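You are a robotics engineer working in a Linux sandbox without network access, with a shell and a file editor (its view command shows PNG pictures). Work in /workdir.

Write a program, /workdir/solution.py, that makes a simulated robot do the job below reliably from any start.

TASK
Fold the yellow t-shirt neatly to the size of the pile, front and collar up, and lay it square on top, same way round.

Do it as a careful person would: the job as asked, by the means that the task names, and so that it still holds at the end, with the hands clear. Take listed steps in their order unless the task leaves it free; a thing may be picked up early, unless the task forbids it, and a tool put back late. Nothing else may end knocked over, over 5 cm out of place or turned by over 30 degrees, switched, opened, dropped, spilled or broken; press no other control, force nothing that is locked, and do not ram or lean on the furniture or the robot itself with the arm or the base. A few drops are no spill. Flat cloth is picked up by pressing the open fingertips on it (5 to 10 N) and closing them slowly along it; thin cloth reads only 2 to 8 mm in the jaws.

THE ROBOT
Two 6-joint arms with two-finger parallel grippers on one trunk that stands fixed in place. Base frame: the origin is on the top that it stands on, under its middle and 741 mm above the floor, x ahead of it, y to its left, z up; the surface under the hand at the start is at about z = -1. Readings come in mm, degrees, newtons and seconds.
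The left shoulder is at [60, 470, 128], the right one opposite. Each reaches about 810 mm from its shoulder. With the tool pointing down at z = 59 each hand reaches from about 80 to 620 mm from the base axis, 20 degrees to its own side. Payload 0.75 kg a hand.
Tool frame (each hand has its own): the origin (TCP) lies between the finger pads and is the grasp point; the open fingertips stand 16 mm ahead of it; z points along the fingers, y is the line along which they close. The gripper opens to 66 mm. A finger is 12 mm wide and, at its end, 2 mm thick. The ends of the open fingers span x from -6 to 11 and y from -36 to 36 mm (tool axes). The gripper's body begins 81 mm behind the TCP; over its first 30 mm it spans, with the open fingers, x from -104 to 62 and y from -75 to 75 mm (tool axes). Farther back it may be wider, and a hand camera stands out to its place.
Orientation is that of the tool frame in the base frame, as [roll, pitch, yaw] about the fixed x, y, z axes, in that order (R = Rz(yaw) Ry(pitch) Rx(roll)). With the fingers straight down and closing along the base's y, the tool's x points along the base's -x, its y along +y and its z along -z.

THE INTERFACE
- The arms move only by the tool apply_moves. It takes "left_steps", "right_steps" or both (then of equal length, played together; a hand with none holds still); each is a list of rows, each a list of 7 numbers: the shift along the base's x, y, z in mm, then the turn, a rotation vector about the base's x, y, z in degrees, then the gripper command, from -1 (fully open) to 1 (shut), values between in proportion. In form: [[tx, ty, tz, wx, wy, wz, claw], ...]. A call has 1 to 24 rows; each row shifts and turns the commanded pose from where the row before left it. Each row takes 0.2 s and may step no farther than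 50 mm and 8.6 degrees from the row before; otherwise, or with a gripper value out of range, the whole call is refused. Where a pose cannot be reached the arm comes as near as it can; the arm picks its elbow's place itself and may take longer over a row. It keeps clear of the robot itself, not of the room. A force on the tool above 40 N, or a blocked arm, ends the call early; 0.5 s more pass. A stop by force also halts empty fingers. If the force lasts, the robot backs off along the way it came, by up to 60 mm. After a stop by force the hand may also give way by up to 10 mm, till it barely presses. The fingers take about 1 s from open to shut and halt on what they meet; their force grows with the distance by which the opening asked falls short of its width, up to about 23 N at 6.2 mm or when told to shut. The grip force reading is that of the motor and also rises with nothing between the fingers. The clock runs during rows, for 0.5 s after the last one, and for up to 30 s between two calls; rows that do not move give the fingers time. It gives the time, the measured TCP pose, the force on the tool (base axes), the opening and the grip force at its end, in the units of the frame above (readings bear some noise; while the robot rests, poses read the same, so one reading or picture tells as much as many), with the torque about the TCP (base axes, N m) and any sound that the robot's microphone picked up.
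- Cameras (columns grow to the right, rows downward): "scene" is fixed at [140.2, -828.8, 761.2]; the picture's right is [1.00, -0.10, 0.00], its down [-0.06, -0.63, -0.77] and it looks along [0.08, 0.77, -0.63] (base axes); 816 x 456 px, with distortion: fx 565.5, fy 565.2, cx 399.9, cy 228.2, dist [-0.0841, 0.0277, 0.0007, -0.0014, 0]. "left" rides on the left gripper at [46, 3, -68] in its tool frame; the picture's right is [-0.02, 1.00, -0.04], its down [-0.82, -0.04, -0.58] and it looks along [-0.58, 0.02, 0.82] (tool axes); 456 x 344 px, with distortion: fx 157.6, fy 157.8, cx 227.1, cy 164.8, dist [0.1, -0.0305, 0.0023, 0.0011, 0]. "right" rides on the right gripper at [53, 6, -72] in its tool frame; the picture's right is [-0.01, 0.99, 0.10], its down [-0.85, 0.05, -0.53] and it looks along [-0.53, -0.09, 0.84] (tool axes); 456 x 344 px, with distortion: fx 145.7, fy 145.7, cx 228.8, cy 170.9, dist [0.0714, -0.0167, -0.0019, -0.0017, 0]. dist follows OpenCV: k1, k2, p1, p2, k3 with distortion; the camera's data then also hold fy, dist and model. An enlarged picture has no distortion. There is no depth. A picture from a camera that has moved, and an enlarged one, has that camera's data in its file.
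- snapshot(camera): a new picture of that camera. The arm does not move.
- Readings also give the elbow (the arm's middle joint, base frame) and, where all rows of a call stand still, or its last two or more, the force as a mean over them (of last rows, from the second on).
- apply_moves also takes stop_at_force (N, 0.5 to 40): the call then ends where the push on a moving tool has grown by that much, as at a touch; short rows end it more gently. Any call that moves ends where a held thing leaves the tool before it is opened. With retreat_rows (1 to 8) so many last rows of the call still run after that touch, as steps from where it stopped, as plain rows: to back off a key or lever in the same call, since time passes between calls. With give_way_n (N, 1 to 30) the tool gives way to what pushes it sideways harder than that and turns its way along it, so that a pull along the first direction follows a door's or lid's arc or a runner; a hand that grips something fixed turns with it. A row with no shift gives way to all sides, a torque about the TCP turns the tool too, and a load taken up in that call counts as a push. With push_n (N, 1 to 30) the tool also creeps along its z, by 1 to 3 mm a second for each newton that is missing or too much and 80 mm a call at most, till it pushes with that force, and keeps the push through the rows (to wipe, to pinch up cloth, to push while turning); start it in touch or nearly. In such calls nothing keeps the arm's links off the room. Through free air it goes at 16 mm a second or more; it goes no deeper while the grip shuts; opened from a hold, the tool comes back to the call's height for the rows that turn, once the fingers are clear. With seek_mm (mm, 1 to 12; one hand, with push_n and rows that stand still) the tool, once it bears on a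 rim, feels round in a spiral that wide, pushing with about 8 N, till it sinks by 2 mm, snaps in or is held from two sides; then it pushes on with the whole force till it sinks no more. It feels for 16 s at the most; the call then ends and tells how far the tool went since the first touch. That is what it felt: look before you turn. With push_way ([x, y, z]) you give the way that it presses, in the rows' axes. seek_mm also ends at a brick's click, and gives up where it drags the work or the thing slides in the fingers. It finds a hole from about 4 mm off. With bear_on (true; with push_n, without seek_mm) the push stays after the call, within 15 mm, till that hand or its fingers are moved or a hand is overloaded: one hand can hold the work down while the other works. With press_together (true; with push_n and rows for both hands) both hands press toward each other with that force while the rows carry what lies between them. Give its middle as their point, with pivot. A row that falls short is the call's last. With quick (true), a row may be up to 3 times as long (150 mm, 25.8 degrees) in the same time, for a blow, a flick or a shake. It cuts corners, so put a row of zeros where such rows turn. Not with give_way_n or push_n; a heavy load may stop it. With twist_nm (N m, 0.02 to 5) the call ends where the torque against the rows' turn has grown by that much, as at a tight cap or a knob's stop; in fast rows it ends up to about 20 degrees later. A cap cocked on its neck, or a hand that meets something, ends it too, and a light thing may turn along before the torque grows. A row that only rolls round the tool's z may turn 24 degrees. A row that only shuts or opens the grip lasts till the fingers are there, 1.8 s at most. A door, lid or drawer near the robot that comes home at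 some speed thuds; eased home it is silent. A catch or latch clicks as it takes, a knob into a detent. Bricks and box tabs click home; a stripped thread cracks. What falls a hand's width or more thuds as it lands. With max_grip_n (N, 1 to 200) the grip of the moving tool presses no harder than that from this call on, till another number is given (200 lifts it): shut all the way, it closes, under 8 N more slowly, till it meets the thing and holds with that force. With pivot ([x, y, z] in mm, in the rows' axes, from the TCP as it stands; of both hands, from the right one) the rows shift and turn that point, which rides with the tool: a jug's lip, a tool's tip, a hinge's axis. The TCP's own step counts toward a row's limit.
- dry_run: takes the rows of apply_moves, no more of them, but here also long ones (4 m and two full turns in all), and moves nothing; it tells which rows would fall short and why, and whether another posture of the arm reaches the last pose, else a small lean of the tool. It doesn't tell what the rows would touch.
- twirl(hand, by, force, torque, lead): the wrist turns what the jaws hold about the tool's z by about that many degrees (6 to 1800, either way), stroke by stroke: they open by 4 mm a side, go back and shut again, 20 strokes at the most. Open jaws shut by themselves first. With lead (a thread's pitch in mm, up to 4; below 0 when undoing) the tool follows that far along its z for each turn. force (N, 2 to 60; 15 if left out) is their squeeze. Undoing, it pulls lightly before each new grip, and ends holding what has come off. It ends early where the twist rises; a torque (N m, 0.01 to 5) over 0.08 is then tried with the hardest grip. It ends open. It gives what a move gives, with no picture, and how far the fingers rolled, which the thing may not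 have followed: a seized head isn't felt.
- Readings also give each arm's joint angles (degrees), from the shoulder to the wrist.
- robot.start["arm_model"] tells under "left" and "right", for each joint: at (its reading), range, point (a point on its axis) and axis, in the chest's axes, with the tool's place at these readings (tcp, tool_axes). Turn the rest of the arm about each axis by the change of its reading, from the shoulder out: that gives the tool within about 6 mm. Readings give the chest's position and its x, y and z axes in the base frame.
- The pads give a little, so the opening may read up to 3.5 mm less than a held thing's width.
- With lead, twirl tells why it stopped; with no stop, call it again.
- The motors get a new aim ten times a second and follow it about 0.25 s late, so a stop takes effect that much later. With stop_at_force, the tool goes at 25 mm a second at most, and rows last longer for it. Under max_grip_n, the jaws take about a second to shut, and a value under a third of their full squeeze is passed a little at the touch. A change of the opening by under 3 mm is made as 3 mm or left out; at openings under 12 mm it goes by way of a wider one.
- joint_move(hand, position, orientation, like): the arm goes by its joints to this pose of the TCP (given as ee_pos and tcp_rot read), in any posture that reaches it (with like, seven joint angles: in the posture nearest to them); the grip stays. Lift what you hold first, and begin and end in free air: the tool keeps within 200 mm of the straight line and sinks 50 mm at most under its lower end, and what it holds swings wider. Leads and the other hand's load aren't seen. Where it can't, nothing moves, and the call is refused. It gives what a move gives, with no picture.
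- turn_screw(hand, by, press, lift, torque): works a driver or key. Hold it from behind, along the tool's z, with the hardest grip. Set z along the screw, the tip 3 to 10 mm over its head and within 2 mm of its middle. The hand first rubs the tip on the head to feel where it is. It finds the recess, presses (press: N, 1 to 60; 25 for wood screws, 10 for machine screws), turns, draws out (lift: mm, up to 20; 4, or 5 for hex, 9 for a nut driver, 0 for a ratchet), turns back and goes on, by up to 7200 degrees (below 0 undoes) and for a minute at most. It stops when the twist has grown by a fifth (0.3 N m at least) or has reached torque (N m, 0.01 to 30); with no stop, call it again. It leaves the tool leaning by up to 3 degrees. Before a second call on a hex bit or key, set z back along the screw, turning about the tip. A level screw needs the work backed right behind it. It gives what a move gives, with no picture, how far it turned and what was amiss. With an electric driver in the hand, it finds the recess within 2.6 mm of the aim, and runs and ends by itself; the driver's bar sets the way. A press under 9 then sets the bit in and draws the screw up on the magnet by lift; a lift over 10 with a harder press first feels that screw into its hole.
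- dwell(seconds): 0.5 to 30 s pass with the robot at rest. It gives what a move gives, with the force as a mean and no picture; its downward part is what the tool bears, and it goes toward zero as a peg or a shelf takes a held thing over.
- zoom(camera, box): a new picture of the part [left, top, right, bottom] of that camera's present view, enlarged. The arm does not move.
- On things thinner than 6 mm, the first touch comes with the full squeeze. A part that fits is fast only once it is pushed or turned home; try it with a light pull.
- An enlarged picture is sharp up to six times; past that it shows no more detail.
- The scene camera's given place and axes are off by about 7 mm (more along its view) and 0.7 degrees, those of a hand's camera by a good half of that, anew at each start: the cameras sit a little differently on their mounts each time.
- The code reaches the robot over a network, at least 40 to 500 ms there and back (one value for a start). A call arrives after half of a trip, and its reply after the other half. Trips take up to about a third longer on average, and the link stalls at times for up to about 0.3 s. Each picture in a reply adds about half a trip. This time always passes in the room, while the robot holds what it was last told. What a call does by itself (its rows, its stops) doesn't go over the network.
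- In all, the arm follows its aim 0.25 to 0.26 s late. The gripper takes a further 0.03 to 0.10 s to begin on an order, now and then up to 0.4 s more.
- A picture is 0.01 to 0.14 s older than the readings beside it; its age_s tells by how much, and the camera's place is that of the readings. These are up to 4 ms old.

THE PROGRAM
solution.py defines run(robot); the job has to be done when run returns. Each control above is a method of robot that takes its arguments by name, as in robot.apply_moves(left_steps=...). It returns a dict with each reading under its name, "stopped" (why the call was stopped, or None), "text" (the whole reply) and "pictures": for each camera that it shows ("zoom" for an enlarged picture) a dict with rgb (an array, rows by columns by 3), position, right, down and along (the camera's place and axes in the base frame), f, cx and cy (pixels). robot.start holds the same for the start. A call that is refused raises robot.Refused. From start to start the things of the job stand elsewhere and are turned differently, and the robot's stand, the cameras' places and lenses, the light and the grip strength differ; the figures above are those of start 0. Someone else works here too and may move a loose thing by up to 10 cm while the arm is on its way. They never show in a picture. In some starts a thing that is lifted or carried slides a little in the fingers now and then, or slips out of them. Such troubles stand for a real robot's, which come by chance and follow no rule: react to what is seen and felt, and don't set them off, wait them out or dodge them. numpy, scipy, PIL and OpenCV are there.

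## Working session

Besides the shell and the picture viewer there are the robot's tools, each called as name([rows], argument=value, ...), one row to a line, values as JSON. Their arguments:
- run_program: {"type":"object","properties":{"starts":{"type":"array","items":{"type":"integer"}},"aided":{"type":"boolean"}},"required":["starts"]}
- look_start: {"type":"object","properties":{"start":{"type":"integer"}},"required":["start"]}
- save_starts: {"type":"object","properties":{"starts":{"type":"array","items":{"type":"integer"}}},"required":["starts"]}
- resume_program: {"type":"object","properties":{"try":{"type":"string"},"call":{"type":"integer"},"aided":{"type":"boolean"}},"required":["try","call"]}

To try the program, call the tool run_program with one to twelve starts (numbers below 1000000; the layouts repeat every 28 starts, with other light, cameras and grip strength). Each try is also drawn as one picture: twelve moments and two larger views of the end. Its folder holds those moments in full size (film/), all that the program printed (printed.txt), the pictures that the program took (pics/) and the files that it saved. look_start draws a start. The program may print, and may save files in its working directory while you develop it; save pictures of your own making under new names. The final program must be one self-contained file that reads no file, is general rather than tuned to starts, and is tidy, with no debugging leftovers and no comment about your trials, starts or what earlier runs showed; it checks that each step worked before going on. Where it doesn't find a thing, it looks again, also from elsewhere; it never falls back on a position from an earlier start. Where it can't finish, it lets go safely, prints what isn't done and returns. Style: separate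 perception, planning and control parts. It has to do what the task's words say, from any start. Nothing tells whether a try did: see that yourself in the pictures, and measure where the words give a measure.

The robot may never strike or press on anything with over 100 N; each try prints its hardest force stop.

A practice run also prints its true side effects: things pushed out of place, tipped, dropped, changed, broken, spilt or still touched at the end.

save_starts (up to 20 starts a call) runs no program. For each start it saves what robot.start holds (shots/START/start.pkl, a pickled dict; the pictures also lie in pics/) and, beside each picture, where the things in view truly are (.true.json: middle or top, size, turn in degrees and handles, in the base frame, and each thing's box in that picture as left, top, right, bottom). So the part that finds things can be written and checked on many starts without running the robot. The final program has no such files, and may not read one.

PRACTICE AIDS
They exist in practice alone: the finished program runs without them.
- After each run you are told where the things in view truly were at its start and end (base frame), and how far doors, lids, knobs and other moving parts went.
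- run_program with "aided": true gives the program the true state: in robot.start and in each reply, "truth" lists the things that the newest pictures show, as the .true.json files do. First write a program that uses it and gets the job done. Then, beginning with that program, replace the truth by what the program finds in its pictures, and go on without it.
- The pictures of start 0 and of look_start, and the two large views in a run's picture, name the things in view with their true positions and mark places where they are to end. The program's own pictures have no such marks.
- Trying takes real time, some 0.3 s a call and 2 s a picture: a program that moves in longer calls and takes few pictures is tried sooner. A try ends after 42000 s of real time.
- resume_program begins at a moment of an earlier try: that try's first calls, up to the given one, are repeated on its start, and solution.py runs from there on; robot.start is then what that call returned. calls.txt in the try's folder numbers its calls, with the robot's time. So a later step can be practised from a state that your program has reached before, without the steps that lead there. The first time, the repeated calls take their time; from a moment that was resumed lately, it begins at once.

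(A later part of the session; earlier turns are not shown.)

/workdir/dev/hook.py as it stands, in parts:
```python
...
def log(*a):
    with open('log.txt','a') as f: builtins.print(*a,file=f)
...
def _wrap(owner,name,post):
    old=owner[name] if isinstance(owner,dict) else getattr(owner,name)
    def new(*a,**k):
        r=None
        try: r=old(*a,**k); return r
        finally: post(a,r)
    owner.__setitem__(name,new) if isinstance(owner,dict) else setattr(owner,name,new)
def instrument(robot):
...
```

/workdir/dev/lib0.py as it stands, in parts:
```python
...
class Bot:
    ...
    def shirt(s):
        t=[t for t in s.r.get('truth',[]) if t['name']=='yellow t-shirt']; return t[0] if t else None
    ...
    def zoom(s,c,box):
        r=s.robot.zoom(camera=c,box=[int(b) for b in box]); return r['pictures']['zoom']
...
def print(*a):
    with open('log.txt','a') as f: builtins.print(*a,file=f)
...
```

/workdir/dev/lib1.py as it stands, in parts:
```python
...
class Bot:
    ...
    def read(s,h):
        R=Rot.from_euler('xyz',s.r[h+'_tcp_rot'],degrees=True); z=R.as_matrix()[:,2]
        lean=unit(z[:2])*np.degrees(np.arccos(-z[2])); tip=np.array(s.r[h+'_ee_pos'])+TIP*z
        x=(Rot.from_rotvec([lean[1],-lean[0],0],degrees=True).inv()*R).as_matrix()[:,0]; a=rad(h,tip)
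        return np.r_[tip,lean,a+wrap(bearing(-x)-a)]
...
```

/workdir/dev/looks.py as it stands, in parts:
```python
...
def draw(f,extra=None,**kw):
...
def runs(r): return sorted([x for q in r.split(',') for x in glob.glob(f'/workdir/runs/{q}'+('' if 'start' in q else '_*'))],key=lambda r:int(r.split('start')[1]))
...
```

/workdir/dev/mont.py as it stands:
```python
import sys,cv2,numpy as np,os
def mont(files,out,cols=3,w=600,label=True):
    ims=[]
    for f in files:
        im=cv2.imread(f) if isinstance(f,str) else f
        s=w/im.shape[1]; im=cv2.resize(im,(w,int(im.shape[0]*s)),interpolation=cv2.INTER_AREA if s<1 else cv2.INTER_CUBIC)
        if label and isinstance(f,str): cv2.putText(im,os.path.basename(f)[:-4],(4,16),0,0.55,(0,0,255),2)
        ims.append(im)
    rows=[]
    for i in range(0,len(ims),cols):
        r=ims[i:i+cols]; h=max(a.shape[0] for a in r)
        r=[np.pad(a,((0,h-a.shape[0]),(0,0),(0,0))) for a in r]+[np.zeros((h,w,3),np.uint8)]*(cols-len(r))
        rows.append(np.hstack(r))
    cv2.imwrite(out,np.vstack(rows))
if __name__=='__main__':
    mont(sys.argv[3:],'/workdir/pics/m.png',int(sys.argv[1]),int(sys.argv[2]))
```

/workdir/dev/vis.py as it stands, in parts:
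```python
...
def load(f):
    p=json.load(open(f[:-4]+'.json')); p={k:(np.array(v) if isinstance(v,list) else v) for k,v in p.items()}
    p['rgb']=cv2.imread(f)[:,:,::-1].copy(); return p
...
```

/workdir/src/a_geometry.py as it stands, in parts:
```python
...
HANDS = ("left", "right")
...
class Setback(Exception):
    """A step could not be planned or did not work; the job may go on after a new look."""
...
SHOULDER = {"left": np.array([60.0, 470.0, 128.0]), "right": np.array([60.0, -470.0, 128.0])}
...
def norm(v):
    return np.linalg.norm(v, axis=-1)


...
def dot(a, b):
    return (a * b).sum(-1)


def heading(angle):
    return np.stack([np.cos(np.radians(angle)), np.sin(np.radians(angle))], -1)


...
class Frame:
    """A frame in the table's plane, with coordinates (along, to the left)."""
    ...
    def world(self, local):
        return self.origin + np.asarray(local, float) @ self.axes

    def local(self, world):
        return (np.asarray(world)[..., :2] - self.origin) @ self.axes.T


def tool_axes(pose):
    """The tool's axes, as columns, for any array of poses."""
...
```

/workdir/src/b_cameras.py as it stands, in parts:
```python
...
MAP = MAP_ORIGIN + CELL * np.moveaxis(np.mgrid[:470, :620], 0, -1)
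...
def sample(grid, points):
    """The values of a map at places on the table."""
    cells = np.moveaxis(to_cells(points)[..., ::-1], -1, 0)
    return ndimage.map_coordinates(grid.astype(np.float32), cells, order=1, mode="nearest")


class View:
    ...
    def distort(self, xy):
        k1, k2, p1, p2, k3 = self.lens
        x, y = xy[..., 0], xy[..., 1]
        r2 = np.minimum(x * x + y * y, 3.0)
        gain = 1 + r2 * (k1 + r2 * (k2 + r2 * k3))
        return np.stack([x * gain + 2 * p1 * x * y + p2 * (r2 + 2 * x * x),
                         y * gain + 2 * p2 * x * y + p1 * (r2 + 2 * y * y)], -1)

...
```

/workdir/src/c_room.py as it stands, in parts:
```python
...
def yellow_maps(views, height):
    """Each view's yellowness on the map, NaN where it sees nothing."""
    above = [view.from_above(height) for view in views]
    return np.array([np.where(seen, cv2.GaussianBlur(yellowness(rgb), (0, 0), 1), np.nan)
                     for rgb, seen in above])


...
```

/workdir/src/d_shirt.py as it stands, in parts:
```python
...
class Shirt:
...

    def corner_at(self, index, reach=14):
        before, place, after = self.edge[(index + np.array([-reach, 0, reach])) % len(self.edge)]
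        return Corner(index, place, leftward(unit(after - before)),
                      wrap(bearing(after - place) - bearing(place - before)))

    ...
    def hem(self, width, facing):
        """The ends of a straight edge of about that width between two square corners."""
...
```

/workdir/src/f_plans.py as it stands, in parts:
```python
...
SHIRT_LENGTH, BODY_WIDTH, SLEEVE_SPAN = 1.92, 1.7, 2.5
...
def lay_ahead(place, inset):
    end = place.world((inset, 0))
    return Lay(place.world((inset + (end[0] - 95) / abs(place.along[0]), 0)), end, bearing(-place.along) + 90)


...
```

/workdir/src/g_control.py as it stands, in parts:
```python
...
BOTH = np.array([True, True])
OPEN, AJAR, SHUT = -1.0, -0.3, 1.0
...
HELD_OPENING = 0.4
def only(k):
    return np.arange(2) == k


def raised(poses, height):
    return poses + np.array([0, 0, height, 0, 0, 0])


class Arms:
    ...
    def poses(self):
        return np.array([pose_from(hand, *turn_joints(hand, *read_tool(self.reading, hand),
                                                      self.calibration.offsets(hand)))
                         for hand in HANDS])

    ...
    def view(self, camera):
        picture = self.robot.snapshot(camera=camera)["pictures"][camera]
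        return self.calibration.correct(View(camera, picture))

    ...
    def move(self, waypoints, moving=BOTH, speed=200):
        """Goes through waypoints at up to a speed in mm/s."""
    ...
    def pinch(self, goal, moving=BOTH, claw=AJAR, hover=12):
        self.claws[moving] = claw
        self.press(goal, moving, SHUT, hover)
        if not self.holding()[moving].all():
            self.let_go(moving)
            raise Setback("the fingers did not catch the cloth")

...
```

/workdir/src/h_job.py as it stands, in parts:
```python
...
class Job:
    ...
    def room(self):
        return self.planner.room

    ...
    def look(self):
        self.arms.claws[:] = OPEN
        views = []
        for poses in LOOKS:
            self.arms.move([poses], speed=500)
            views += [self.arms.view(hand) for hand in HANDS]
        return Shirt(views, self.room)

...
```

```bash
cd /workdir; cat src/g_control.py src/h_job.py; cat dev/hook.py dev/main.py dev/build.sh dev/env.py dev/looks.py
```

```text
# ======================================================================================
# Control
# ======================================================================================

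BOTH = np.array([True, True])
OPEN, AJAR, SHUT = -1.0, -0.3, 1.0
PRESS = 7.0
HELD_OPENING = 0.4


def only(k):
    return np.arange(2) == k


def raised(poses, height):
    return poses + np.array([0, 0, height, 0, 0, 0])


class Arms:
    """Moves the hands in true, calibrated coordinates.  `moving` says which of the two take part."""

    def __init__(self, robot, calibration, planner):
        self.robot, self.calibration, self.planner = robot, calibration, planner
        self.reading = robot.start
        self.claws = np.array([OPEN, OPEN])
        self.aim = self.poses()

    def poses(self):
        return np.array([pose_from(hand, *turn_joints(hand, *read_tool(self.reading, hand),
                                                      self.calibration.offsets(hand)))
                         for hand in HANDS])

    def holding(self):
        openings = np.array([self.reading[hand + "_opening"] for hand in HANDS])
        return (self.claws == SHUT) & (openings > HELD_OPENING)

    def tension(self):
        """How hard the hands are pulled toward each other."""
        pull = np.subtract(self.reading["right_force"], self.reading["left_force"])
        return pull @ unit((self.aim[0] - self.aim[1])[:3]) / 2

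    def view(self, camera):
        picture = self.robot.snapshot(camera=camera)["pictures"][camera]
        return self.calibration.correct(View(camera, picture))

    def send(self, rows, moving, **options):
        """Plays rows (n x 2 x 7)."""
        for first in range(0, len(rows), 24):
            steps = {hand + "_steps": np.array(rows)[first:first + 24, k].tolist()
                     for k, hand in enumerate(HANDS) if moving[k]}
            try:
                self.reading = self.robot.apply_moves(**steps, **options)
                trouble = self.reading["stopped"]
            except self.robot.Refused as refusal:
                trouble = refusal
            if trouble:
                self.aim = self.poses()
                raise Setback(f"a move ended early: {trouble}")

    def rows(self, track, shift, turn):
        """Rows as long as is allowed along a track, in the motors' own coordinates."""
        places, turns = [], []
        for k, hand in enumerate(HANDS):
            tools = [turn_joints(hand, pose[:3], tool_axes(pose), -self.calibration.offsets(hand))
                     for pose in track[:, k]]
            places.append([tip - TCP_TO_TIP * axes[:, 2] for tip, axes in tools])
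            turns.append([axes for _, axes in tools])
        places, turns = np.array(places), np.array(turns)

        def step(i, j):
            between = Rotation.from_matrix(turns[:, j] @ np.swapaxes(turns[:, i], 1, 2))
            row = np.c_[places[:, j] - places[:, i], between.as_rotvec(degrees=True)]
            return row, max(norm(row[:, :3]).max() / shift, norm(row[:, 3:]).max() / turn)

        rows, i = [], 0
        for j in range(1, len(track)):
            if j == len(track) - 1 or step(i, j + 1)[1] > 1:
                row, size = step(i, j)
                parts = int(size) + 1
                rows, i = rows + [np.c_[row / parts, self.claws]] * parts, j
        return rows

    def still(self):
        return np.c_[np.zeros((2, 6)), self.claws]

    def move(self, waypoints, moving=BOTH, speed=200):
        """Goes through waypoints at up to a speed in mm/s."""
        waypoints = np.where(moving[:, None], waypoints, self.aim)
        track, quick = self.planner.track(self.aim, waypoints, moving), speed > 245
        rows = self.rows(track, speed / 5, 20 if quick else 8.4) + [self.still()] * quick
        self.aim = track[-1].copy()
        self.send(rows, moving, quick=quick)
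        lag = self.poses() - self.aim
        lag[:, 5] = wrap(lag[:, 5])
        if norm(lag[moving, :3]).max() > 45:
            self.aim = self.poses()
            raise Setback("a hand did not get where it was sent")
        if quick:
            self.aim[moving] += 0.5 * lag[moving]

    def trim(self, goal, moving, tolerance=3.5):
        """Takes out what the soft joints have left over."""
        for _ in range(2):
            left_over = (goal - self.poses()) * [1, 1, 1, 0, 0, 0]
            off = moving & (norm(left_over * [1, 1, 0.6, 0, 0, 0]) > tolerance)
            if off.any():
                self.move([self.aim + 0.9 * left_over], off)

    def grip(self, claw, moving=BOTH):
        self.claws[moving] = claw
        self.send([self.still()], moving)

    def press(self, goal, moving, claw, hover=12):
        """Comes down on a place, presses the fingertips on it and then sets the claws."""
        self.move([raised(goal, 80)], moving, speed=500)
        self.move([raised(goal, hover + 6)], moving)
        self.trim(raised(goal, hover), moving)
        rows = [self.still()] * int(3 + hover / 4)
        self.claws[moving] = claw
        self.send(rows + [self.still()], moving, push_n=PRESS, push_way=[0, 0, -1])
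        self.aim[moving, 2] = self.poses()[moving, 2] - 5

    def pinch(self, goal, moving=BOTH, claw=AJAR, hover=12):
        self.claws[moving] = claw
        self.press(goal, moving, SHUT, hover)
        if not self.holding()[moving].all():
            self.let_go(moving)
            raise Setback("the fingers did not catch the cloth")

    def carry(self, waypoints, moving=BOTH, speed=190):
        self.move(waypoints, moving, speed)
        if not self.holding()[moving].all():
            raise Setback("the cloth slipped out of the fingers")

    def withdraw(self, moving=BOTH):
        away = raised(self.aim, 50)
        away[:, :3] -= 40 * tool_axes(self.aim)[..., 2]
        self.move([away], moving, speed=240)

    def let_go(self, moving=BOTH):
        self.grip(AJAR, moving)
        self.withdraw(moving)


# ======================================================================================
# The job
# ======================================================================================

class Job:
    def __init__(self, robot):
        self.calibration = Calibration(robot.start)
        self.planner = Planner(Room())
        self.arms = Arms(robot, self.calibration, self.planner)

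    @property
    def room(self):
        return self.planner.room

    def survey(self, shift=0):
        arms = self.arms
        arms.move([ASIDE], speed=500)
        views = [arms.view("scene")]
        for k, hand in enumerate(HANDS):
            for pose in survey_poses(k, shift):
                arms.move([[pose, pose]], only(k), speed=500)
                views.append(arms.view(hand))
            arms.move([ASIDE], only(k), speed=500)
        points = self.calibration.fit(views)
        arms.aim = arms.poses()
        self.planner.room = map_room(views[1:], points)
        self.look_at_pile()
        self.feel_table()

    def view_of_pile(self):
        k = int(self.room.pile.frame.origin[1] < 0)
        poses, views = ASIDE.copy(), []
        self.arms.claws[:] = OPEN
        for turn in (-90, 90):
            poses[k] = pose_over_pile(k, self.room.pile, self.calibration.mounts[HANDS[k]][0], turn)
            self.arms.move([poses], speed=500)
            views.append(self.arms.view(HANDS[k]))
        return views

    def look_at_pile(self):
        for _ in range(3):
            before = self.room.pile.frame.origin
            self.room.pile = measure_pile(self.view_of_pile(), self.room)
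            if norm(self.room.pile.frame.origin - before) < 20:
                return

    def feel_table(self):
        spot = bare_spot(self.room)
        across = heading(outward("left", spot) + 90)
        goal, _ = grips(self.planner, self.arms.aim, np.array([spot] * 2), np.array([across] * 2), -5, only(0))
        self.arms.claws[0] = 0.6
        self.arms.press(goal, only(0), 0.6, hover=25)
        self.room.table = self.arms.poses()[0, 2]
        self.arms.withdraw(only(0))

    def look(self):
        self.arms.claws[:] = OPEN
        views = []
        for poses in LOOKS:
            self.arms.move([poses], speed=500)
            views += [self.arms.view(hand) for hand in HANDS]
        return Shirt(views, self.room)

    def take(self, corners, inset=20, ordered=False):
        options = []
        for pair in [corners] if ordered else [corners, corners[::-1]]:
            inward = np.array([corner.inward for corner in pair])
            places = np.array([corner.place for corner in pair]) + inset * inward
            goal, cost = grips(self.planner, self.arms.aim, places, inward, self.room.table, BOTH)
            options.append((cost + 2 * abs(wrap(bearing(places[0] - places[1]) - 90)), goal))
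        goal = min(options, key=lambda option: option[0])[1]
        if not self.planner.is_safe(goal):
            raise Setback("the hands cannot get at the shirt there")
        self.arms.pinch(goal)
        return goal

    def spread(self, taken, lay, length, widest=0):
        arms, floor = self.arms, self.room.table
        stations = lay.lift(taken, floor, length)
        arms.carry(holding_poses(taken, stations), speed=240)
        width, slack = stations[-1][3], []
        while width < widest - 5:
            width = min(width + 20, widest)
            arms.carry(holding_poses(taken, [(*stations[-1][:3], width)]), speed=110)
            slack.append(arms.tension())
            log('STRETCH', round(width), norm(np.diff(arms.poses()[:, :3], axis=0)), round(slack[-1], 1))
            if slack[-1] > max(min(slack) + 4, 6.5):
                width -= 10
                break
        arms.carry(holding_poses(taken, lay.slope(floor, length, width)))
        self.held = arms.poses()[:, :2]
        arms.let_go()


# ---------------------------------------------------------------- development harness
import sys, types, pickle, time, json, os, traceback, glob, builtins
np.set_printoptions(precision=1, suppress=True, linewidth=220)
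_m=types.ModuleType('sol'); sys.modules['sol']=_m
for _k,_v in list(globals().items()):
    if isinstance(_v,type) and _v.__module__==__name__: _v.__module__='sol'; setattr(_m,_k,_v)
def log(*a):
    with open('log.txt','a') as f: builtins.print(*a,file=f)
class Spy:
    def __init__(s,robot): s._r=robot; s.start=robot.start; s.Refused=robot.Refused; s.n=0; s.truth=robot.start.get('truth')
    def __getattr__(s,k):
        def f(**kw):
            s.n+=1; t=time.time()
            try: r=getattr(s._r,k)(**kw)
            except s.Refused as e: log('  REFUSED',e); raise
            if r.get('truth'): s.truth=r['truth']
            if k=='apply_moves':
                A=s.job.arms; A.reading=r; P=A.poses(); who='/'.join(x.name for x in traceback.extract_stack()[-5:-2])
                for i,h in enumerate(HANDS):
                    if h+'_steps' in kw: log('  #%d [%.0f] t%.0f'%(s.n,time.time()-t,r['t']),who,len(kw[h+'_steps']),h[0],A.aim[i].round().astype(int),'err',(P[i]-A.aim[i])[:3],'F',r[h+'_force'],'op',r[h+'_opening'])
                ex=[l[:170] for l in r['text'].split('\n') if ':' in l and not any(l.startswith(k) for k in('t:','left_','right_','chest','left joints','right joints'))]
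                if ex or r['stopped']: log('   !!',r['stopped'],ex)
            return r
        return f
def _wrap(owner,name,post):
    old=owner[name] if isinstance(owner,dict) else getattr(owner,name)
    def new(*a,**k):
        r=None
        try: r=old(*a,**k); return r
        finally: post(a,r)
    owner.__setitem__(name,new) if isinstance(owner,dict) else setattr(owner,name,new)
def instrument(robot):
    spy=Spy(robot)
    def save(kind,**d):
        d.update(state={k:v for k,v in spy.job.__dict__.items() if k!='arms'},truth=spy.truth,aim=spy.job.arms.aim,claws=spy.job.arms.claws,reading={k:v for k,v in spy.job.arms.reading.items() if k!='pictures'})
        pickle.dump(d,open('%03d_%s.pkl'%(spy.n,kind),'wb')); log('SAVED',spy.n,kind)
    _wrap(Shirt,'__init__',lambda a,r:save('look',views=a[1]))
    _wrap(globals(),'map_room',lambda a,r:(save('survey',views=a[0],points=a[1]),log({k:v for k,v in spy.job.calibration.errors.items()})))
    _wrap(Job,'view_of_pile',lambda a,r:save('pile',views=r))
    _wrap(Setback,'__init__',lambda a,r:log('SETBACK',a[1:]))
    old=Job.__init__
    def init(job,rb):
        spy.job=job
        if robot.start.get('t',1)==0: return old(job,rb)
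        f=open('/workdir/dev/resume.txt').read().split()[0]; d=pickle.load(open(f,'rb')); job.__dict__.update(d['state']); spy.n=int(os.path.basename(f)[:3])
        spy.start=d['reading']; job.arms=Arms(spy,job.calibration,job.planner); job.arms.aim=d['aim']; job.arms.claws=d['claws']
    Job.__init__=init
    return spy
def run(robot):
    job=Job(instrument(robot)); st=int(os.getcwd().split('start')[1])
    try:
        job.survey(); job.place=place=choose_place(job.room); log(job.room.pile,job.room.table,job.room.wall,place); L,W=job.room.pile.size
        s=job.look(); job.spread(job.take(s.tips()),lay_ahead(place,40),2*L)
        s=job.look(); sl=s.sleeves(job.held) if st%2 else None; log('ROUTE',bool(sl))
        if not sl:
            job.spread(job.take(s.free_ends(job.held)),lay_ahead(place,15),2*L)
            s=job.look(); sl=s.free_ends(job.held)
        job.spread(job.take(sl),lay_sideways(),1.65*L,2.25*W)
        s=job.look(); hem=s.hem(BODY_WIDTH*W,heading(-90))
        if not hem: raise Setback('no hem')
        job.spread(job.take(hem,ordered=True),lay_ahead(place,15),2*L,BODY_WIDTH*W-35); job.look()
    except Setback as e:
        print('setback',e)
cd /workdir; cat src/[a-h]_*.py dev/hook.py dev/${1:-main}.py > solution.py; python -m py_compile solution.py
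import glob,sys
sys.path.insert(0,'/workdir/dev')
from mont import mont
exec(compile(''.join(open(f).read() for f in sorted(glob.glob('/workdir/src/[a-h]_*.py'))+['/workdir/dev/hook.py']),'/workdir/solution.py','exec'))
from env import *
def fused(views,z):
    A=[v.from_above(z) for v in views]
    w=np.array([s*(1/(norm(MAP-v.place[:2])+150))**8 for (a,s),v in zip(A,views)])+1e-40
    return (sum(a*x[...,None] for (a,s),x in zip(A,w))/w.sum(0)[...,None]*np.any([s for a,s in A],0)[...,None]).astype(np.uint8)[:,:,::-1].copy()
def crop(im,x=(0,620),y=(-180,440),k=1):
    a=(to_cells([x[0],y[0]])*k).astype(int); b=(to_cells([x[1],y[1]])*k).astype(int)
    return im[max(a[1],0):b[1],max(a[0],0):b[0]][::-1,::-1].copy()
def mark(im,p,c,r=3): cv2.circle(im,tuple(to_cells(np.array(p[:2])).round().astype(int)),r,c,-1)
def line(im,ps,c,closed=False): cv2.polylines(im,[(to_cells(np.array(ps))*8).round().astype(np.int32)],closed,c,1,cv2.LINE_AA,3)
def tr(d,n='yellow t-shirt'):
    t=[t for t in d['truth'] or [] if t['name']==n]; return max(t,key=lambda t:t['centre'][2]) if t else None
def rect(b): return b.frame.world(b.size/2*np.array([[1,1],[1,-1],[-1,-1],[-1,1]]))
def draw(f,extra=None,**kw):
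    d=pickle.load(open(f,'rb')); room=d['state']['planner'].room
    if 'pile' in os.path.basename(f):
        im=fused(d['views'],room.pile.top); line(im,rect(room.pile),(0,0,255),True); t=tr(d,'folded yellow t-shirt'); c=room.pile.frame.origin
        if t: line(im,rect(Block(Frame(np.array(t['centre'][:2]),heading(t['yaw'])),np.array(t['size'][:2]),0)),(255,0,255),True)
        im=crop(im,c[0]+np.array([-200,200]),c[1]+np.array([-200,200]))
    else:
        im=fused(d['views'],room.table+3); t=tr(d)
        if t:
            for p in t['own_corners'][:2]: mark(im,p,(0,0,255))
            for p in t['own_corners'][2:]: mark(im,p,(255,0,255))
            mark(im,t['neck'],(255,0,0))
        if extra: extra(im,d,room)
        im=crop(im,**kw)
    cv2.putText(im,f.split('start')[1].split('_')[0],(4,14),0,0.45,(255,255,255),1); return im
def runs(r): return sorted([x for q in r.split(',') for x in glob.glob(f'/workdir/runs/{q}'+('' if 'start' in q else '_*'))],key=lambda r:int(r.split('start')[1]))
if __name__=='__main__':
    ks=None if sys.argv[2]=='all' else [int(k) for k in sys.argv[2].split(',')]; ims=[]
    for r in runs(sys.argv[1]):
        fs=sorted(glob.glob(r+'/*_look.pkl')+(glob.glob(r+'/*_pile.pkl') if ks is None else []))
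        ims+=[draw(f) for f in fs] if ks is None else [draw(fs[k]) if -len(fs)<=k<len(fs) else np.zeros((310,310,3),np.uint8) for k in ks]
    mont(ims,'/workdir/pics/m.png',int(sys.argv[3]),int(sys.argv[4]))
```

```bash
cd /workdir; cat dev/x1.py; cat dev/resume.txt; ls runs | tail -20; cd dev; python looks.py 015_start1,015_start3,015_start5,015_start7 all 6 1800; cat /workdir/shots/3/pics/*scene*.true.json | head -c 3000
```

```text
def run(robot):
    job=Job(instrument(robot)); A=job.arms
    C=lambda x,y,a:Corner(0,np.array([x,y],float),heading(a),90)
    g=job.take([C(180,178,-45),C(242,-62,55)])
    A.carry(holding_poses(g,[(np.array([200,70]),200,100,215),(np.array([180,100]),430,90,215)]),speed=240)
    for w in range(230,360,15):
        A.carry(holding_poses(g,[(np.array([180,100]),430,90,w)]),speed=100)
        P=A.poses(); print(w,norm((P[0]-P[1])[:3]).round(),A.reading['left_force'],A.reading['right_force'],A.reading['left_opening'],A.reading['right_opening'])
        if w%30==20: A.view('scene'); A.view('left')
/workdir/runs/013_start8/069_look.pkl
012_start0
012_start1
012_start12
012_start22
012_start5
012_start8
013_start8
014_start8
015_start0
015_start1
015_start10
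015_start12
015_start2
015_start22
015_start3
015_start4
015_start5
015_start6
015_start7
015_start9
{"time_s": 0.0, "things": [{"name": "yellow t-shirt", "centre": [155.0, 106.0, 16.0], "corners": [[105.0, 19.0, 22.0], [267.0, 32.0, -2.0], [172.0, 220.0, -2.0], [39.0, 124.0, -4.0]], "top_z": 63.0, "own_corners": [[174.0, 102.0, -9.0], [131.0, 154.0, -8.0], [104.0, 186.0, -4.0], [232.0, 44.0, -9.0]], "lies_open": 0.24, "neck": [137.0, 220.0, -8.0], "box": [293, 322, 404, 469]}, {"name": "price sign", "centre": [438.0, -257.0, 42.0], "size": [150.0, 52.0, 103.0], "yaw": -131.0, "tilt": 0, "foot_top_z": [-10.0, 93.0], "box": [277, 159, 352, 216]}, {"name": "folded yellow t-shirt", "centre": [192.0, -200.0, 42.0], "size": [189.0, 229.0, 21.0], "yaw": -56.0, "tilt": 0, "foot_top_z": [32.0, 53.0], "box": [346, 201, 463, 279]}, {"name": "paper plates box", "centre": [583.0, -788.0, 150.0], "size": [200.0, 80.0, 200.0], "yaw": -81.0, "tilt": 0, "foot_top_z": [50.0, 250.0], "box": [338, -20, 395, 62]}, {"name": "picnic flask", "centre": [268.0, -802.0, 76.0], "size": [57.0, 57.0, 172.0], "yaw": -89.0, "tilt": 0, "foot_top_z": [-10.0, 162.0], "box": [465, 27, 494, 94]}, {"name": "folded yellow t-shirt", "centre": [201.0, -200.0, 21.0], "size": [189.0, 229.0, 21.0], "yaw": -55.0, "tilt": 0, "foot_top_z": [9.0, 33.0], "box": [344, 219, 460, 286]}, {"name": "folded yellow t-shirt", "centre": [193.0, -199.0, 0.0], "size": [189.0, 229.0, 21.0], "yaw": -58.0, "tilt": 0, "foot_top_z": [-12.0, 13.0], "box": [351, 267, 462, 293]}, {"name": "picnic beaker", "centre": [173.0, -803.0, 31.0], "size": [57.0, 57.0, 82.0], "yaw": -89.0, "tilt": 0, "foot_top_z": [-10.0, 72.0], "box": [500, 65, 525, 103]}]}
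```

View /workdir/pics/m.png

```text
read_image /workdir/pics/m.png failed: ret.returncode=1, ret.stderr=b'convert: the picture is 10800x7200 pixels; each side may be at most 4096\n'
```

View /workdir/start0/pics/000_scene.png

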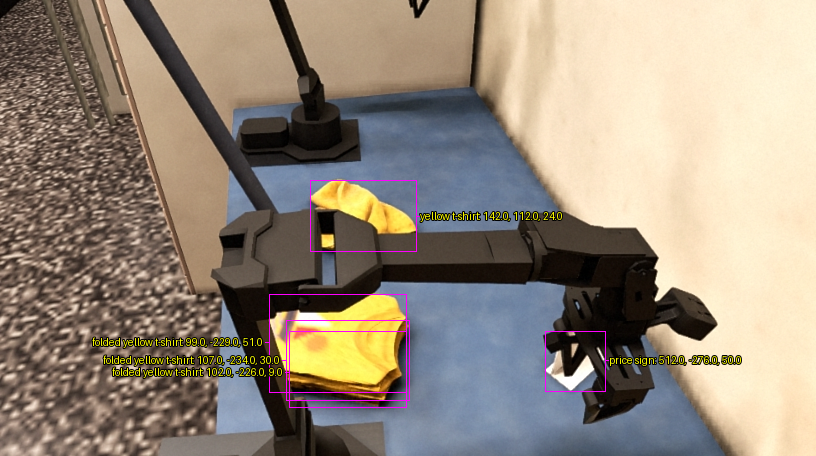

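```bash
cd /workdir/dev; python looks.py 015_start1,015_start3,015_start5,015_start7 all 7 280
```

```text
(no output)
```

View /workdir/pics/m.png

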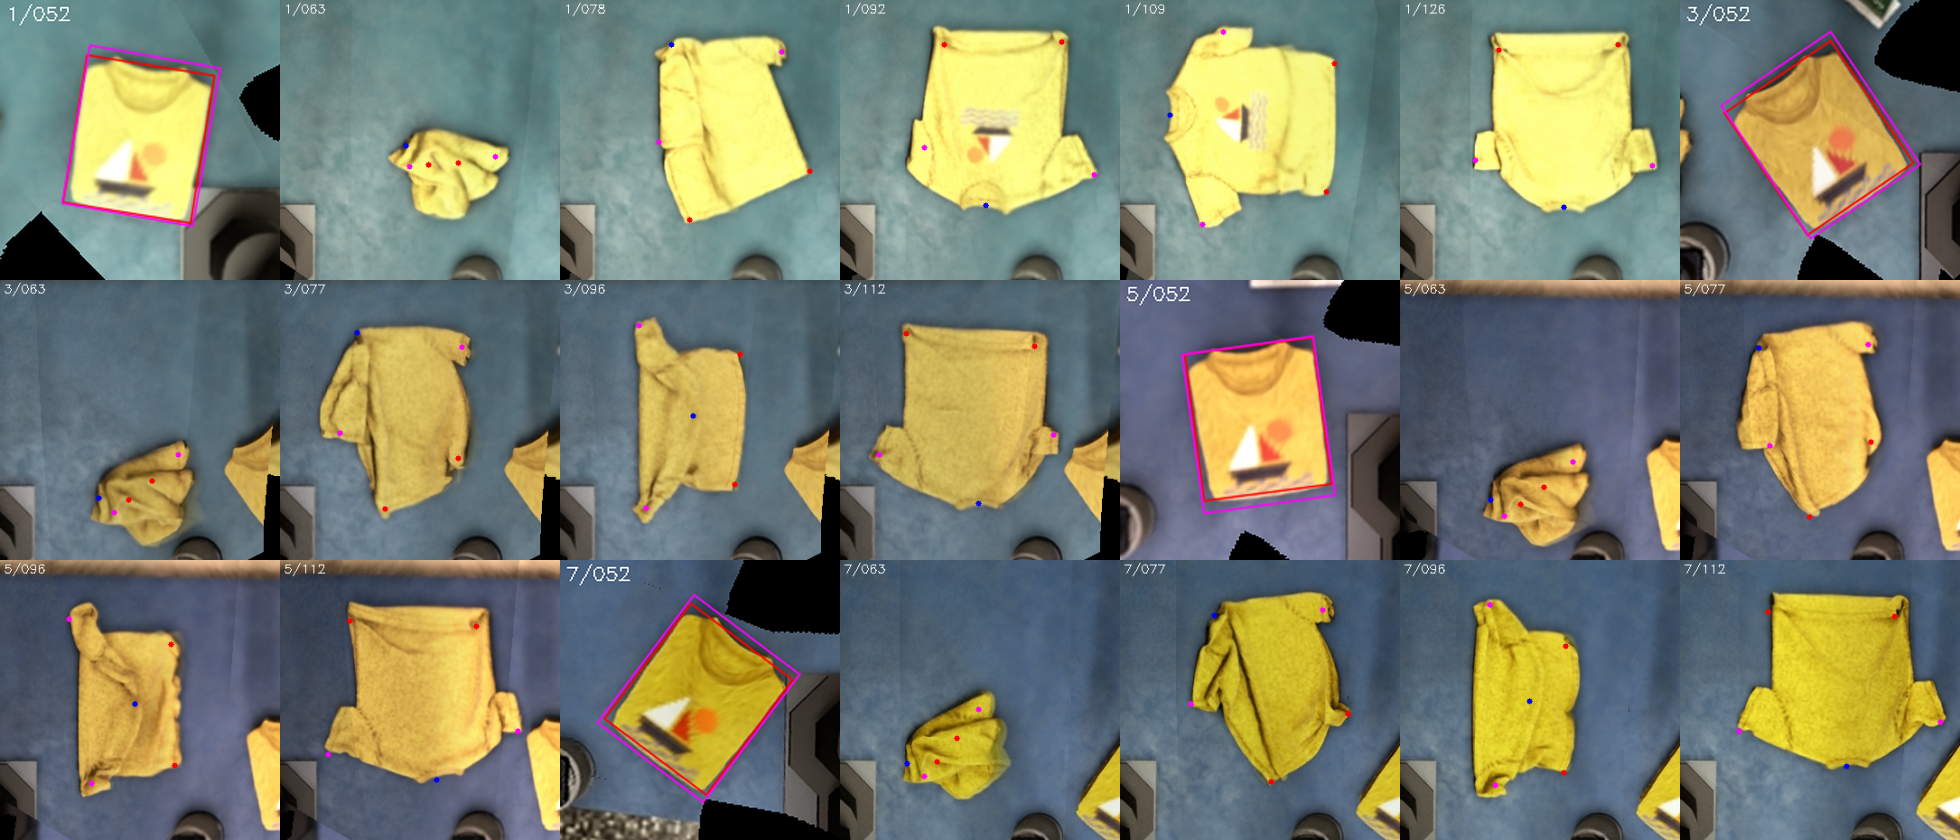

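```bash
cd /workdir/dev; cat > t_reach.py <<'E'
from env import *
for s in range(28):
    T=[]
    for f in glob.glob(f'/workdir/shots/{s}/pics/*.true.json'): T+=json.load(open(f))['things']
    p=max([t for t in T if t['name'].startswith('folded')],key=lambda t:t['centre'][2]); sg=[t for t in T if 'sign' in t['name']]
    F=Frame(np.array(p['centre'][:2]),heading(p['yaw']+90))
    d=lambda q,h:int(norm(F.world(q)-SHOULDER[h][:2]))
    print(s,p['centre'],p['yaw']+90,'collarL',d((100,75),'left'),'collarR',d((100,-75),'right'),'foldL',d((-100,75),'left'),'foldR',d((-100,-75),'right'),F.world((-115,0)),'sign',F.local(np.array(sg[0]['centre'])) if sg else None, p['size'])
E
python t_reach.py
```

```text
0 [99.0, -229.0, 51.0] -14.0 collarL 668 collarR 186 foldL 603 foldR 206 [ -12.6 -201.2] sign [412.1  54.3] [189.0, 229.0, 21.0]
1 [247.0, -297.0, 46.0] -10.0 collarL 770 collarR 284 foldL 683 foldR 138 [ 133.7 -277. ] sign [306.4 -27.2] [189.0, 229.0, 21.0]
2 [157.0, -200.0, 45.0] 21.0 collarL 587 collarR 320 foldL 636 foldR 166 [  49.6 -241.2] sign [ 191.8 -276.1] [189.0, 229.0, 21.0]
3 [192.0, -200.0, 42.0] 34.0 collarL 578 collarR 368 foldL 663 foldR 177 [  96.7 -264.3] sign [ 172.1 -184.8] [189.0, 229.0, 21.0]
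4 [203.0, -224.0, 43.0] 14.0 collarL 636 collarR 325 foldL 646 foldR 162 [  91.4 -251.8] sign None [189.0, 229.0, 21.0]
5 [158.0, -221.0, 46.0] 8.0 collarL 631 collarR 280 foldL 630 foldR 161 [  44.1 -237. ] sign [233.3 -93.4] [189.0, 229.0, 21.0]
6 [185.0, -263.0, 48.0] 1.0 collarL 693 collarR 262 foldL 660 foldR 132 [  70. -265.] sign [300.9  -7.3] [189.0, 229.0, 21.0]
7 [121.0, -223.0, 48.0] -37.0 collarL 717 collarR 158 foldL 573 foldR 255 [  29.2 -153.8] sign [358.7 128.8] [189.0, 229.0, 21.0]
8 [295.0, -275.0, 49.0] 25.0 collarL 699 collarR 395 foldL 728 foldR 195 [ 190.8 -323.6] sign [ 245.7 -149.9] [189.0, 229.0, 21.0]
9 [114.0, -218.0, 48.0] 4.0 collarL 624 collarR 243 foldL 622 foldR 174 [  -0.7 -226. ] sign [ 343.7 -160.4] [189.0, 229.0, 21.0]
10 [149.0, -265.0, 49.0] -11.0 collarL 709 collarR 206 foldL 642 foldR 152 [  36.1 -243.1] sign [315.9 -47.6] [189.0, 229.0, 21.0]
11 [226.0, -265.0, 45.0] 21.0 collarL 670 collarR 333 foldL 702 foldR 140 [ 118.6 -306.2] sign [ 187.1 -154.3] [189.0, 229.0, 21.0]
12 [212.0, -247.0, 44.0] 37.0 collarL 625 collarR 355 foldL 717 foldR 156 [ 120.2 -316.2] sign [ 228.5 -223.5] [189.0, 229.0, 21.0]
13 [249.0, -205.0, 47.0] -12.0 collarL 692 collarR 320 foldL 590 foldR 225 [ 136.5 -181.1] sign [321.1  47.8] [189.0, 229.0, 21.0]
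14 [104.0, -173.0, 49.0] -8.0 collarL 602 collarR 247 foldL 556 foldR 245 [  -9.9 -157. ] sign [451.4   6.9] [189.0, 229.0, 21.0]
15 [165.0, -234.0, 47.0] -6.0 collarL 674 collarR 247 foldL 619 foldR 171 [  50.6 -222. ] sign [343.   56.2] [189.0, 229.0, 21.0]
16 [276.0, -285.0, 48.0] 29.0 collarL 694 collarR 379 foldL 743 foldR 179 [ 175.4 -340.8] sign [ 215.7 -159.6] [189.0, 229.0, 21.0]
17 [130.0, -203.0, 51.0] 24.0 collarL 578 collarR 306 foldL 647 foldR 158 [  24.9 -249.8] sign [ 385.2 -204.3] [189.0, 229.0, 21.0]
18 [224.0, -270.0, 51.0] 20.0 collarL 676 collarR 327 foldL 705 foldR 135 [ 115.9 -309.3] sign [ 176.1 -106.7] [189.0, 229.0, 21.0]
19 [129.0, -225.0, 44.0] -22.0 collarL 689 collarR 192 foldL 588 foldR 219 [  22.4 -181.9] sign [354.3 105.4] [189.0, 229.0, 21.0]
20 [137.0, -238.0, 48.0] 7.0 collarL 643 collarR 251 foldL 646 foldR 145 [  22.9 -252. ] sign [ 358.1 -135.7] [189.0, 229.0, 21.0]
21 [174.0, -245.0, 50.0] -16.0 collarL 709 collarR 227 foldL 616 foldR 180 [  63.5 -213.3] sign [378.8 -76.6] [189.0, 229.0, 21.0]
22 [156.0, -268.0, 48.0] -32.0 collarL 760 collarR 164 foldL 623 foldR 193 [  58.5 -207.1] sign [322.7 159.2] [189.0, 229.0, 21.0]
23 [146.0, -253.0, 49.0] 14.0 collarL 647 collarR 262 foldL 675 foldR 120 [  34.4 -280.8] sign [460.8 -48.9] [189.0, 229.0, 21.0]
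24 [260.0, -196.0, 51.0] 15.0 collarL 631 collarR 389 foldL 625 foldR 214 [ 148.9 -225.8] sign [ 248.4 -143.2] [189.0, 229.0, 21.0]
25 [232.0, -228.0, 43.0] 10.0 collarL 659 collarR 338 foldL 644 foldR 173 [ 118.7 -248. ] sign [333. -75.] [189.0, 229.0, 21.0]
26 [249.0, -216.0, 49.0] -9.0 collarL 695 collarR 321 foldL 604 foldR 210 [ 135.4 -198. ] sign [307.1 -40.5] [189.0, 229.0, 21.0]
27 [128.0, -203.0, 46.0] -14.0 collarL 650 collarR 224 foldL 576 foldR 223 [  16.4 -175.2] sign [357.5   8.7] [189.0, 229.0, 21.0]
```

```bash
cd /workdir; python - <<'E'
import re
p='src/d_shirt.py'; s=open(p).read()
s=s.replace('''    def corner_at(self, index, reach=14):''','''    def shift_seen(self, view, place, height):
        """How far from its place on the map a close view shows a stretch of the edge."""
        yellow = np.nan_to_num(yellow_maps([view], height)[0])
        cloth = (yellow > 0.2).astype(float) - (yellow < -0.12)
        near = norm(MAP - place) < 55
        shifts = np.mgrid[-24:25, -24:25].reshape(2, -1).T
        seen = sample(cloth, MAP[near] + shifts[:, None])
        match = seen @ np.clip(self.depth[near] / 3, -1, 1) / (abs(seen).sum(1) + 1)
        best = (match - 2e-4 * dot(shifts, shifts)).argmax()
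        if match[best] < 0.6:
            raise Setback("the shirt is not where it was seen")
        return shifts[best]

    def corner_at(self, index, reach=14):''')
open(p,'w').write(s)
p='dev/hook.py'; s=open(p).read()
s=s.replace("f=open('/workdir/dev/resume.txt').read().split()[0];","f=[f for f in open('/workdir/dev/resume.txt').read().split() if 'start%d/'%START() in f][0];")
s=s.replace("class Spy:","def START(): return int(os.getcwd().split('start')[1].split('_')[0].split('/')[0])\nclass Spy:")
s=s.replace("    _wrap(Setback,","    _wrap(Shirt,'shift_seen',lambda a,r:(log('SHIFT',a[1].camera,a[2],r),pickle.dump((a[1],a[2],a[3],r,a[0].edge,spy.job.arms.poses()),open('%03d_hover_%s.pk'%(spy.n,a[1].camera),'wb'))))\n    _wrap(Setback,")
open(p,'w').write(s)
p='src/g_control.py'; s=open(p).read()
s=s.replace('''        self.move([raised(goal, 80)], moving, speed=500)
        self.move([raised(goal, hover + 6)], moving)
''','''        self.move([raised(goal, hover + 6)], moving)
''')
s=s.replace('''    def press(self,''','''    def approach(self, goal, moving, opening):
        self.claws[moving] = 1 - 2 * opening / WIDEST_OPENING
        self.move([raised(goal, 110)], moving, speed=500)
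        self.move([raised(goal, 50)], moving)

    def press(self,''')
s=s.replace('''    def pinch(self, goal, moving=BOTH, claw=AJAR, hover=12):
        self.claws[moving] = claw
''','''    def pinch(self, goal, moving=BOTH, hover=12):
''')
s=s.replace("HELD_OPENING = 0.4","WIDEST_OPENING, HELD_OPENING = 66.0, 0.4")
open(p,'w').write(s)
p='src/h_job.py'; s=open(p).read()
s=s.replace('''        self.arms.claws[0] = 0.6
''','''        self.arms.approach(goal, only(0), 13)
''')
s=s.replace('''    def take(self, corners, inset=20, ordered=False):
        options = []
''','''    def pinch(self, shirt, goal, moving, opening, hover=12):
        """Pinches the shirt's edge, with the aim corrected by a close look."""
        self.arms.approach(goal, moving, opening)
        goal = goal.copy()
        for k in np.flatnonzero(moving):
            goal[k, :2] += shirt.shift_seen(self.arms.view(HANDS[k]), goal[k, :2], self.room.table + 2)
        self.arms.pinch(goal, moving, hover)
        return goal

    def take(self, shirt, corners, bite=40, ordered=False):
        options, opening = [], bite + 8
        inset = bite - opening / 2
''')
s=s.replace('''        self.arms.pinch(goal)
        return goal

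    def spread''','''        return self.pinch(shirt, goal, BOTH, opening)

    def spread''')
open(p,'w').write(s)
E
cat > dev/x1.py <<'E'
def run(robot):
    job=Job(instrument(robot)); A=job.arms; place=job.place; L,W=job.room.pile.size
    s=job.look(); hem=s.hem(BODY_WIDTH*W,heading(-90))
    t=job.take(s,hem,24,ordered=True); A.view('left'); A.view('right')
    old=A.let_go
    def lg(*a):
        A.view('left'); A.view('right'); A.robot.zoom(camera='scene',box=[400,100,720,300]); old(*a)
    A.let_go=lg
    job.spread(t,lay_ahead(place,15),2*L,BODY_WIDTH*W-25); job.look()
E
ls runs/015_start1/*.pkl; echo /workdir/runs/015_start1/109_look.pkl > dev/resume.txt; sh dev/build.sh x1
```

```text
runs/015_start1/048_survey.pkl
runs/015_start1/052_pile.pkl
runs/015_start1/063_look.pkl
runs/015_start1/078_look.pkl
runs/015_start1/092_look.pkl
runs/015_start1/109_look.pkl
runs/015_start1/126_look.pkl
```

resume_program(try="015_start1", call=109, aided=true)

```text
start 1: the program ran to its end; ended at 186 s after 29 calls; force stops 0; side effects: none; picture: runs/016_start1/film.png
truly, at the start (base frame, mm): yellow t-shirt middle [246.0, 58.0, 20.0], its own corners (two of the hem, then the upper outer ends) [[258.0, 44.0, -4.0], [254.0, 110.0, -4.0], [250.0, 152.0, 0.0], [272.0, -38.0, -5.0]], the middle of its top edge [297.0, 161.0, -4.0], 24% lying open; folded yellow t-shirt middle [247.0, -297.0, 46.0], turned -100.0 degrees; folded yellow t-shirt middle [257.0, -304.0, 25.0], turned -99.0 degrees; folded yellow t-shirt middle [251.0, -300.0, 4.0], turned -101.0 degrees; price sign middle [544.0, -377.0, 46.0], turned -97.0 degrees
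truly, at the end (base frame, mm): yellow t-shirt middle [342.0, 75.0, -1.0], its own corners (two of the hem, then the upper outer ends) [[523.0, 224.0, 19.0], [524.0, -63.0, 14.0], [230.0, -150.0, 6.0], [223.0, 282.0, -5.0]], the middle of its top edge [143.0, 77.0, -4.0], 88% lying open; folded yellow t-shirt middle [247.0, -297.0, 46.0], turned -100.0 degrees; folded yellow t-shirt middle [257.0, -304.0, 25.0], turned -99.0 degrees; folded yellow t-shirt middle [251.0, -300.0, 4.0], turned -101.0 degrees
```

```bash
cd /workdir/dev; cat > hov.py <<'E'
from looks import *
def proj(v,p):
    l=(p-v.place)@v.axes; return v.centre+v.focal*v.distort(l[...,:2]/l[...,2:])
def hov(f):
    v,p,h,r,edge,P=pickle.load(open(f,'rb')); k=HANDS.index(v.camera); im=cv2.resize(v.rgb[:,:,::-1],None,fx=3,fy=3,interpolation=cv2.INTER_CUBIC)
    px=lambda q:tuple((proj(v,q)*3+1).astype(int))
    for e in edge[norm(edge-p)<55]:
        cv2.circle(im,px(np.r_[e,h]),1,(255,0,0),-1)
        if r is not None: cv2.circle(im,px(np.r_[e+r,h]),1,(0,0,255),-1)
    for w in (-16,0,16): cv2.circle(im,px(P[k,:3]+w*tool_axes(P[k])[:,1]),3,(0,255,0),-1)
    return im[300:850,380:1000].copy()
if __name__=='__main__':
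    ims=[]
    for r in runs(sys.argv[1]): ims+=[hov(f) for f in sorted(glob.glob(r+'/*.pk'))]
    mont(ims,'/workdir/pics/h.png',int(sys.argv[2]),int(sys.argv[3]))
E
cat mont.py; grep -v "look/move" ../runs/016_start1/log.txt | cut -c1-190; ls ../runs/016_start1/pics/*.png; python hov.py 016 2 600
```

```text
import sys,cv2,numpy as np,os
def mont(files,out,cols=3,w=600,label=True):
    ims=[]
    for f in files:
        im=cv2.imread(f) if isinstance(f,str) else f
        s=w/im.shape[1]; im=cv2.resize(im,(w,int(im.shape[0]*s)),interpolation=cv2.INTER_AREA if s<1 else cv2.INTER_CUBIC)
        if label and isinstance(f,str): cv2.putText(im,os.path.basename(f)[:-4],(4,16),0,0.55,(0,0,255),2)
        ims.append(im)
    rows=[]
    for i in range(0,len(ims),cols):
        r=ims[i:i+cols]; h=max(a.shape[0] for a in r)
        r=[np.pad(a,((0,h-a.shape[0]),(0,0),(0,0))) for a in r]+[np.zeros((h,w,3),np.uint8)]*(cols-len(r))
        rows.append(np.hstack(r))
    cv2.imwrite(out,np.vstack(rows))
if __name__=='__main__':
    mont(sys.argv[3:],'/workdir/pics/m.png',int(sys.argv[1]),int(sys.argv[2]))
SAVED 115 look
  #116 [2] t162 pinch/approach/move 7 l [199  -7 106   0   0 -57] err [-0.8  7.2 -6.1] F [-0.8, 6.6, -1.5] op 32.1
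  #116 [2] t162 pinch/approach/move 7 r [479 -27 106  10   9  32] err [-3.7 -2.9 -2.7] F [-5.9, -7.5, -1.5] op 31.8
  #117 [1] t163 pinch/approach/move 2 l [199  -7  46   0   0 -57] err [-0.2  1.9  0.9] F [0.3, -0.9, 2.0] op 32.1
  #117 [1] t163 pinch/approach/move 2 r [479 -27  46   7   5  32] err [-0.2 -2.4  2.5] F [-2.3, -2.7, 1.2] op 31.8
SHIFT left [198.5  -7.2] [-2 -4]
SHIFT right [479.  -27.5] [4 0]
  #120 [1] t166 pinch/press/move 1 l [197 -11  14   0   0 -57] err [ 0.2 -0.3  2.6] F [0.1, -0.1, 1.6] op 32.1
  #120 [1] t166 pinch/press/move 1 r [483 -27  14   7   5  32] err [-2.2 -1.7  0.9] F [-3.2, -2.5, 1.3] op 31.8
  #121 [2] t167 press/trim/move 1 l [196 -11   6   0   0 -57] err [ 0.5 -0.6  1.9] F [0.4, -0.4, 1.7] op 32.1
  #121 [2] t167 press/trim/move 1 r [485 -26   8   7   5  32] err [-3.  -2.5 -3.3] F [-6.6, -6.8, -0.3] op 31.8
  #122 [15] t169 pinch/pinch/press 7 l [196 -11   6   0   0 -57] err [ 5.7 -2.2 -9. ] F [2.9, -3.9, 8.7] op 2.4
  #122 [15] t169 pinch/pinch/press 7 r [485 -26   8   7   5  32] err [-1.6  4.  -9.5] F [0.9, 1.2, 9.4] op 2.2
  #125 [23] t174 spread/carry/move 17 l [  95  216  436    2  -16 -143] err [ 1.8 -6.8  2.6] F [0.6, -2.9, 2.7] op 2.2
  #125 [23] t174 spread/carry/move 17 r [ 95 -56 436   2  27 -15] err [ 2.2  1.2 -1.8] F [-0.2, -3.2, -5.2] op 2.2
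  #126 [4] t174 spread/carry/move 1 l [  95  226  436    2  -16 -143] err [-0.  -5.8  2.1] F [-0.1, -3.8, 4.2] op 2.2
  #126 [4] t174 spread/carry/move 1 r [ 95 -66 436   2  26 -15] err [ 1.6  3.4 -2.1] F [0.1, -2.2, -4.9] op 2.2
STRETCH 291 [282.1] 0.8
  #127 [24] t179 spread/carry/move 18 l [ 535  226   20    0    0 -127] err [-9.8 -5.  -3.6] F [-5.4, 0.6, -0.5] op 2.2
  #127 [24] t179 spread/carry/move 18 r [535 -66  20   9   7 -55] err [-5.7 -4.3 -4.9] F [-6.5, -5.3, -0.1] op 2.2
  #131 [6] t181 lg/let_go/grip 1 l [ 535  226   20    0    0 -127] err [-7.9 -3.8 -3.6] F [-2.2, 2.2, -0.3] op 42.3
  #131 [6] t181 lg/let_go/grip 1 r [535 -66  20   9   7 -55] err [-3.8 -3.7 -4.9] F [-6.9, -6.6, 0.4] op 43.0
  #132 [1] t182 let_go/withdraw/move 2 l [ 535  226  110    0    0 -127] err [ -5.8  -3.4 -21. ] F [0.1, 0.1, -1.9] op 42.3
  #132 [1] t182 let_go/withdraw/move 2 r [529 -71 109  12  10 -55] err [ -1.1  -1.9 -22.9] F [0.2, 0.0, -2.7] op 43.0
SAVED 138 look
../runs/016_start1/pics/131_right.png
../runs/016_start1/pics/133_left.png
../runs/016_start1/pics/134_right.png
../runs/016_start1/pics/136_left.png
../runs/016_start1/pics/137_right.png
../runs/016_start1/pics/141_left.png
../runs/016_start1/pics/142_right.png
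../runs/016_start1/pics/146_left.png
../runs/016_start1/pics/147_right.png
../runs/016_start1/pics/152_left.png
../runs/016_start1/pics/153_right.png
../runs/016_start1/pics/154_zoom.png
../runs/016_start1/pics/159_left.png
../runs/016_start1/pics/160_right.png
../runs/016_start1/pics/162_left.png
../runs/016_start1/pics/163_right.png
```

View /workdir/pics/h.png

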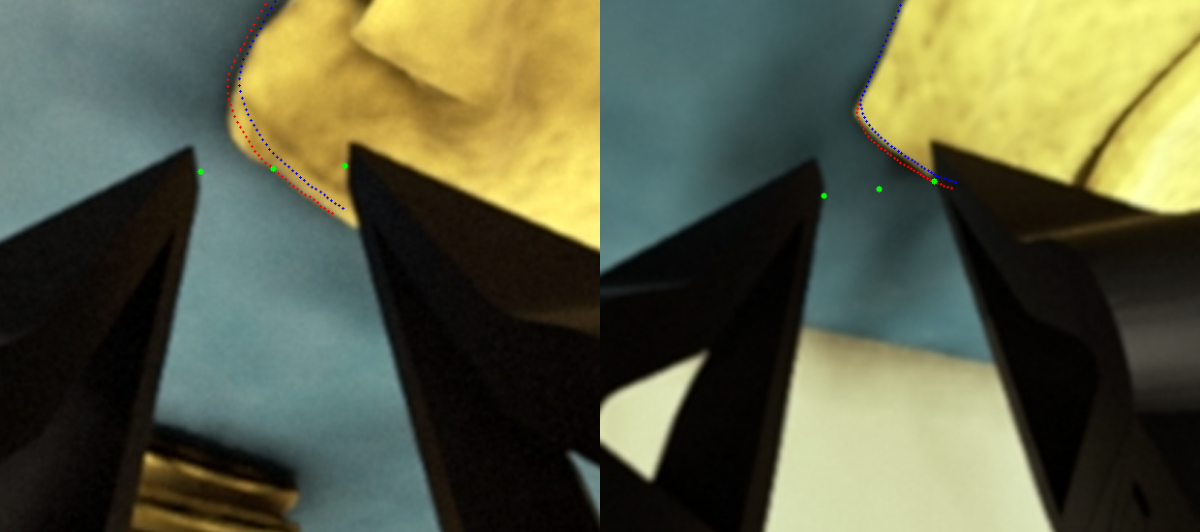

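```bash
cd /workdir/dev; python - <<'E'
from looks import *
d='/workdir/runs/016_start1/'
mont([d+'pics/'+f+'.png' for f in '146_left 147_right 152_left 153_right 154_zoom'.split()]+[draw(d+'138_look.pkl')],'/workdir/pics/m.png',3,560)
E
```

```text
(no output)
```

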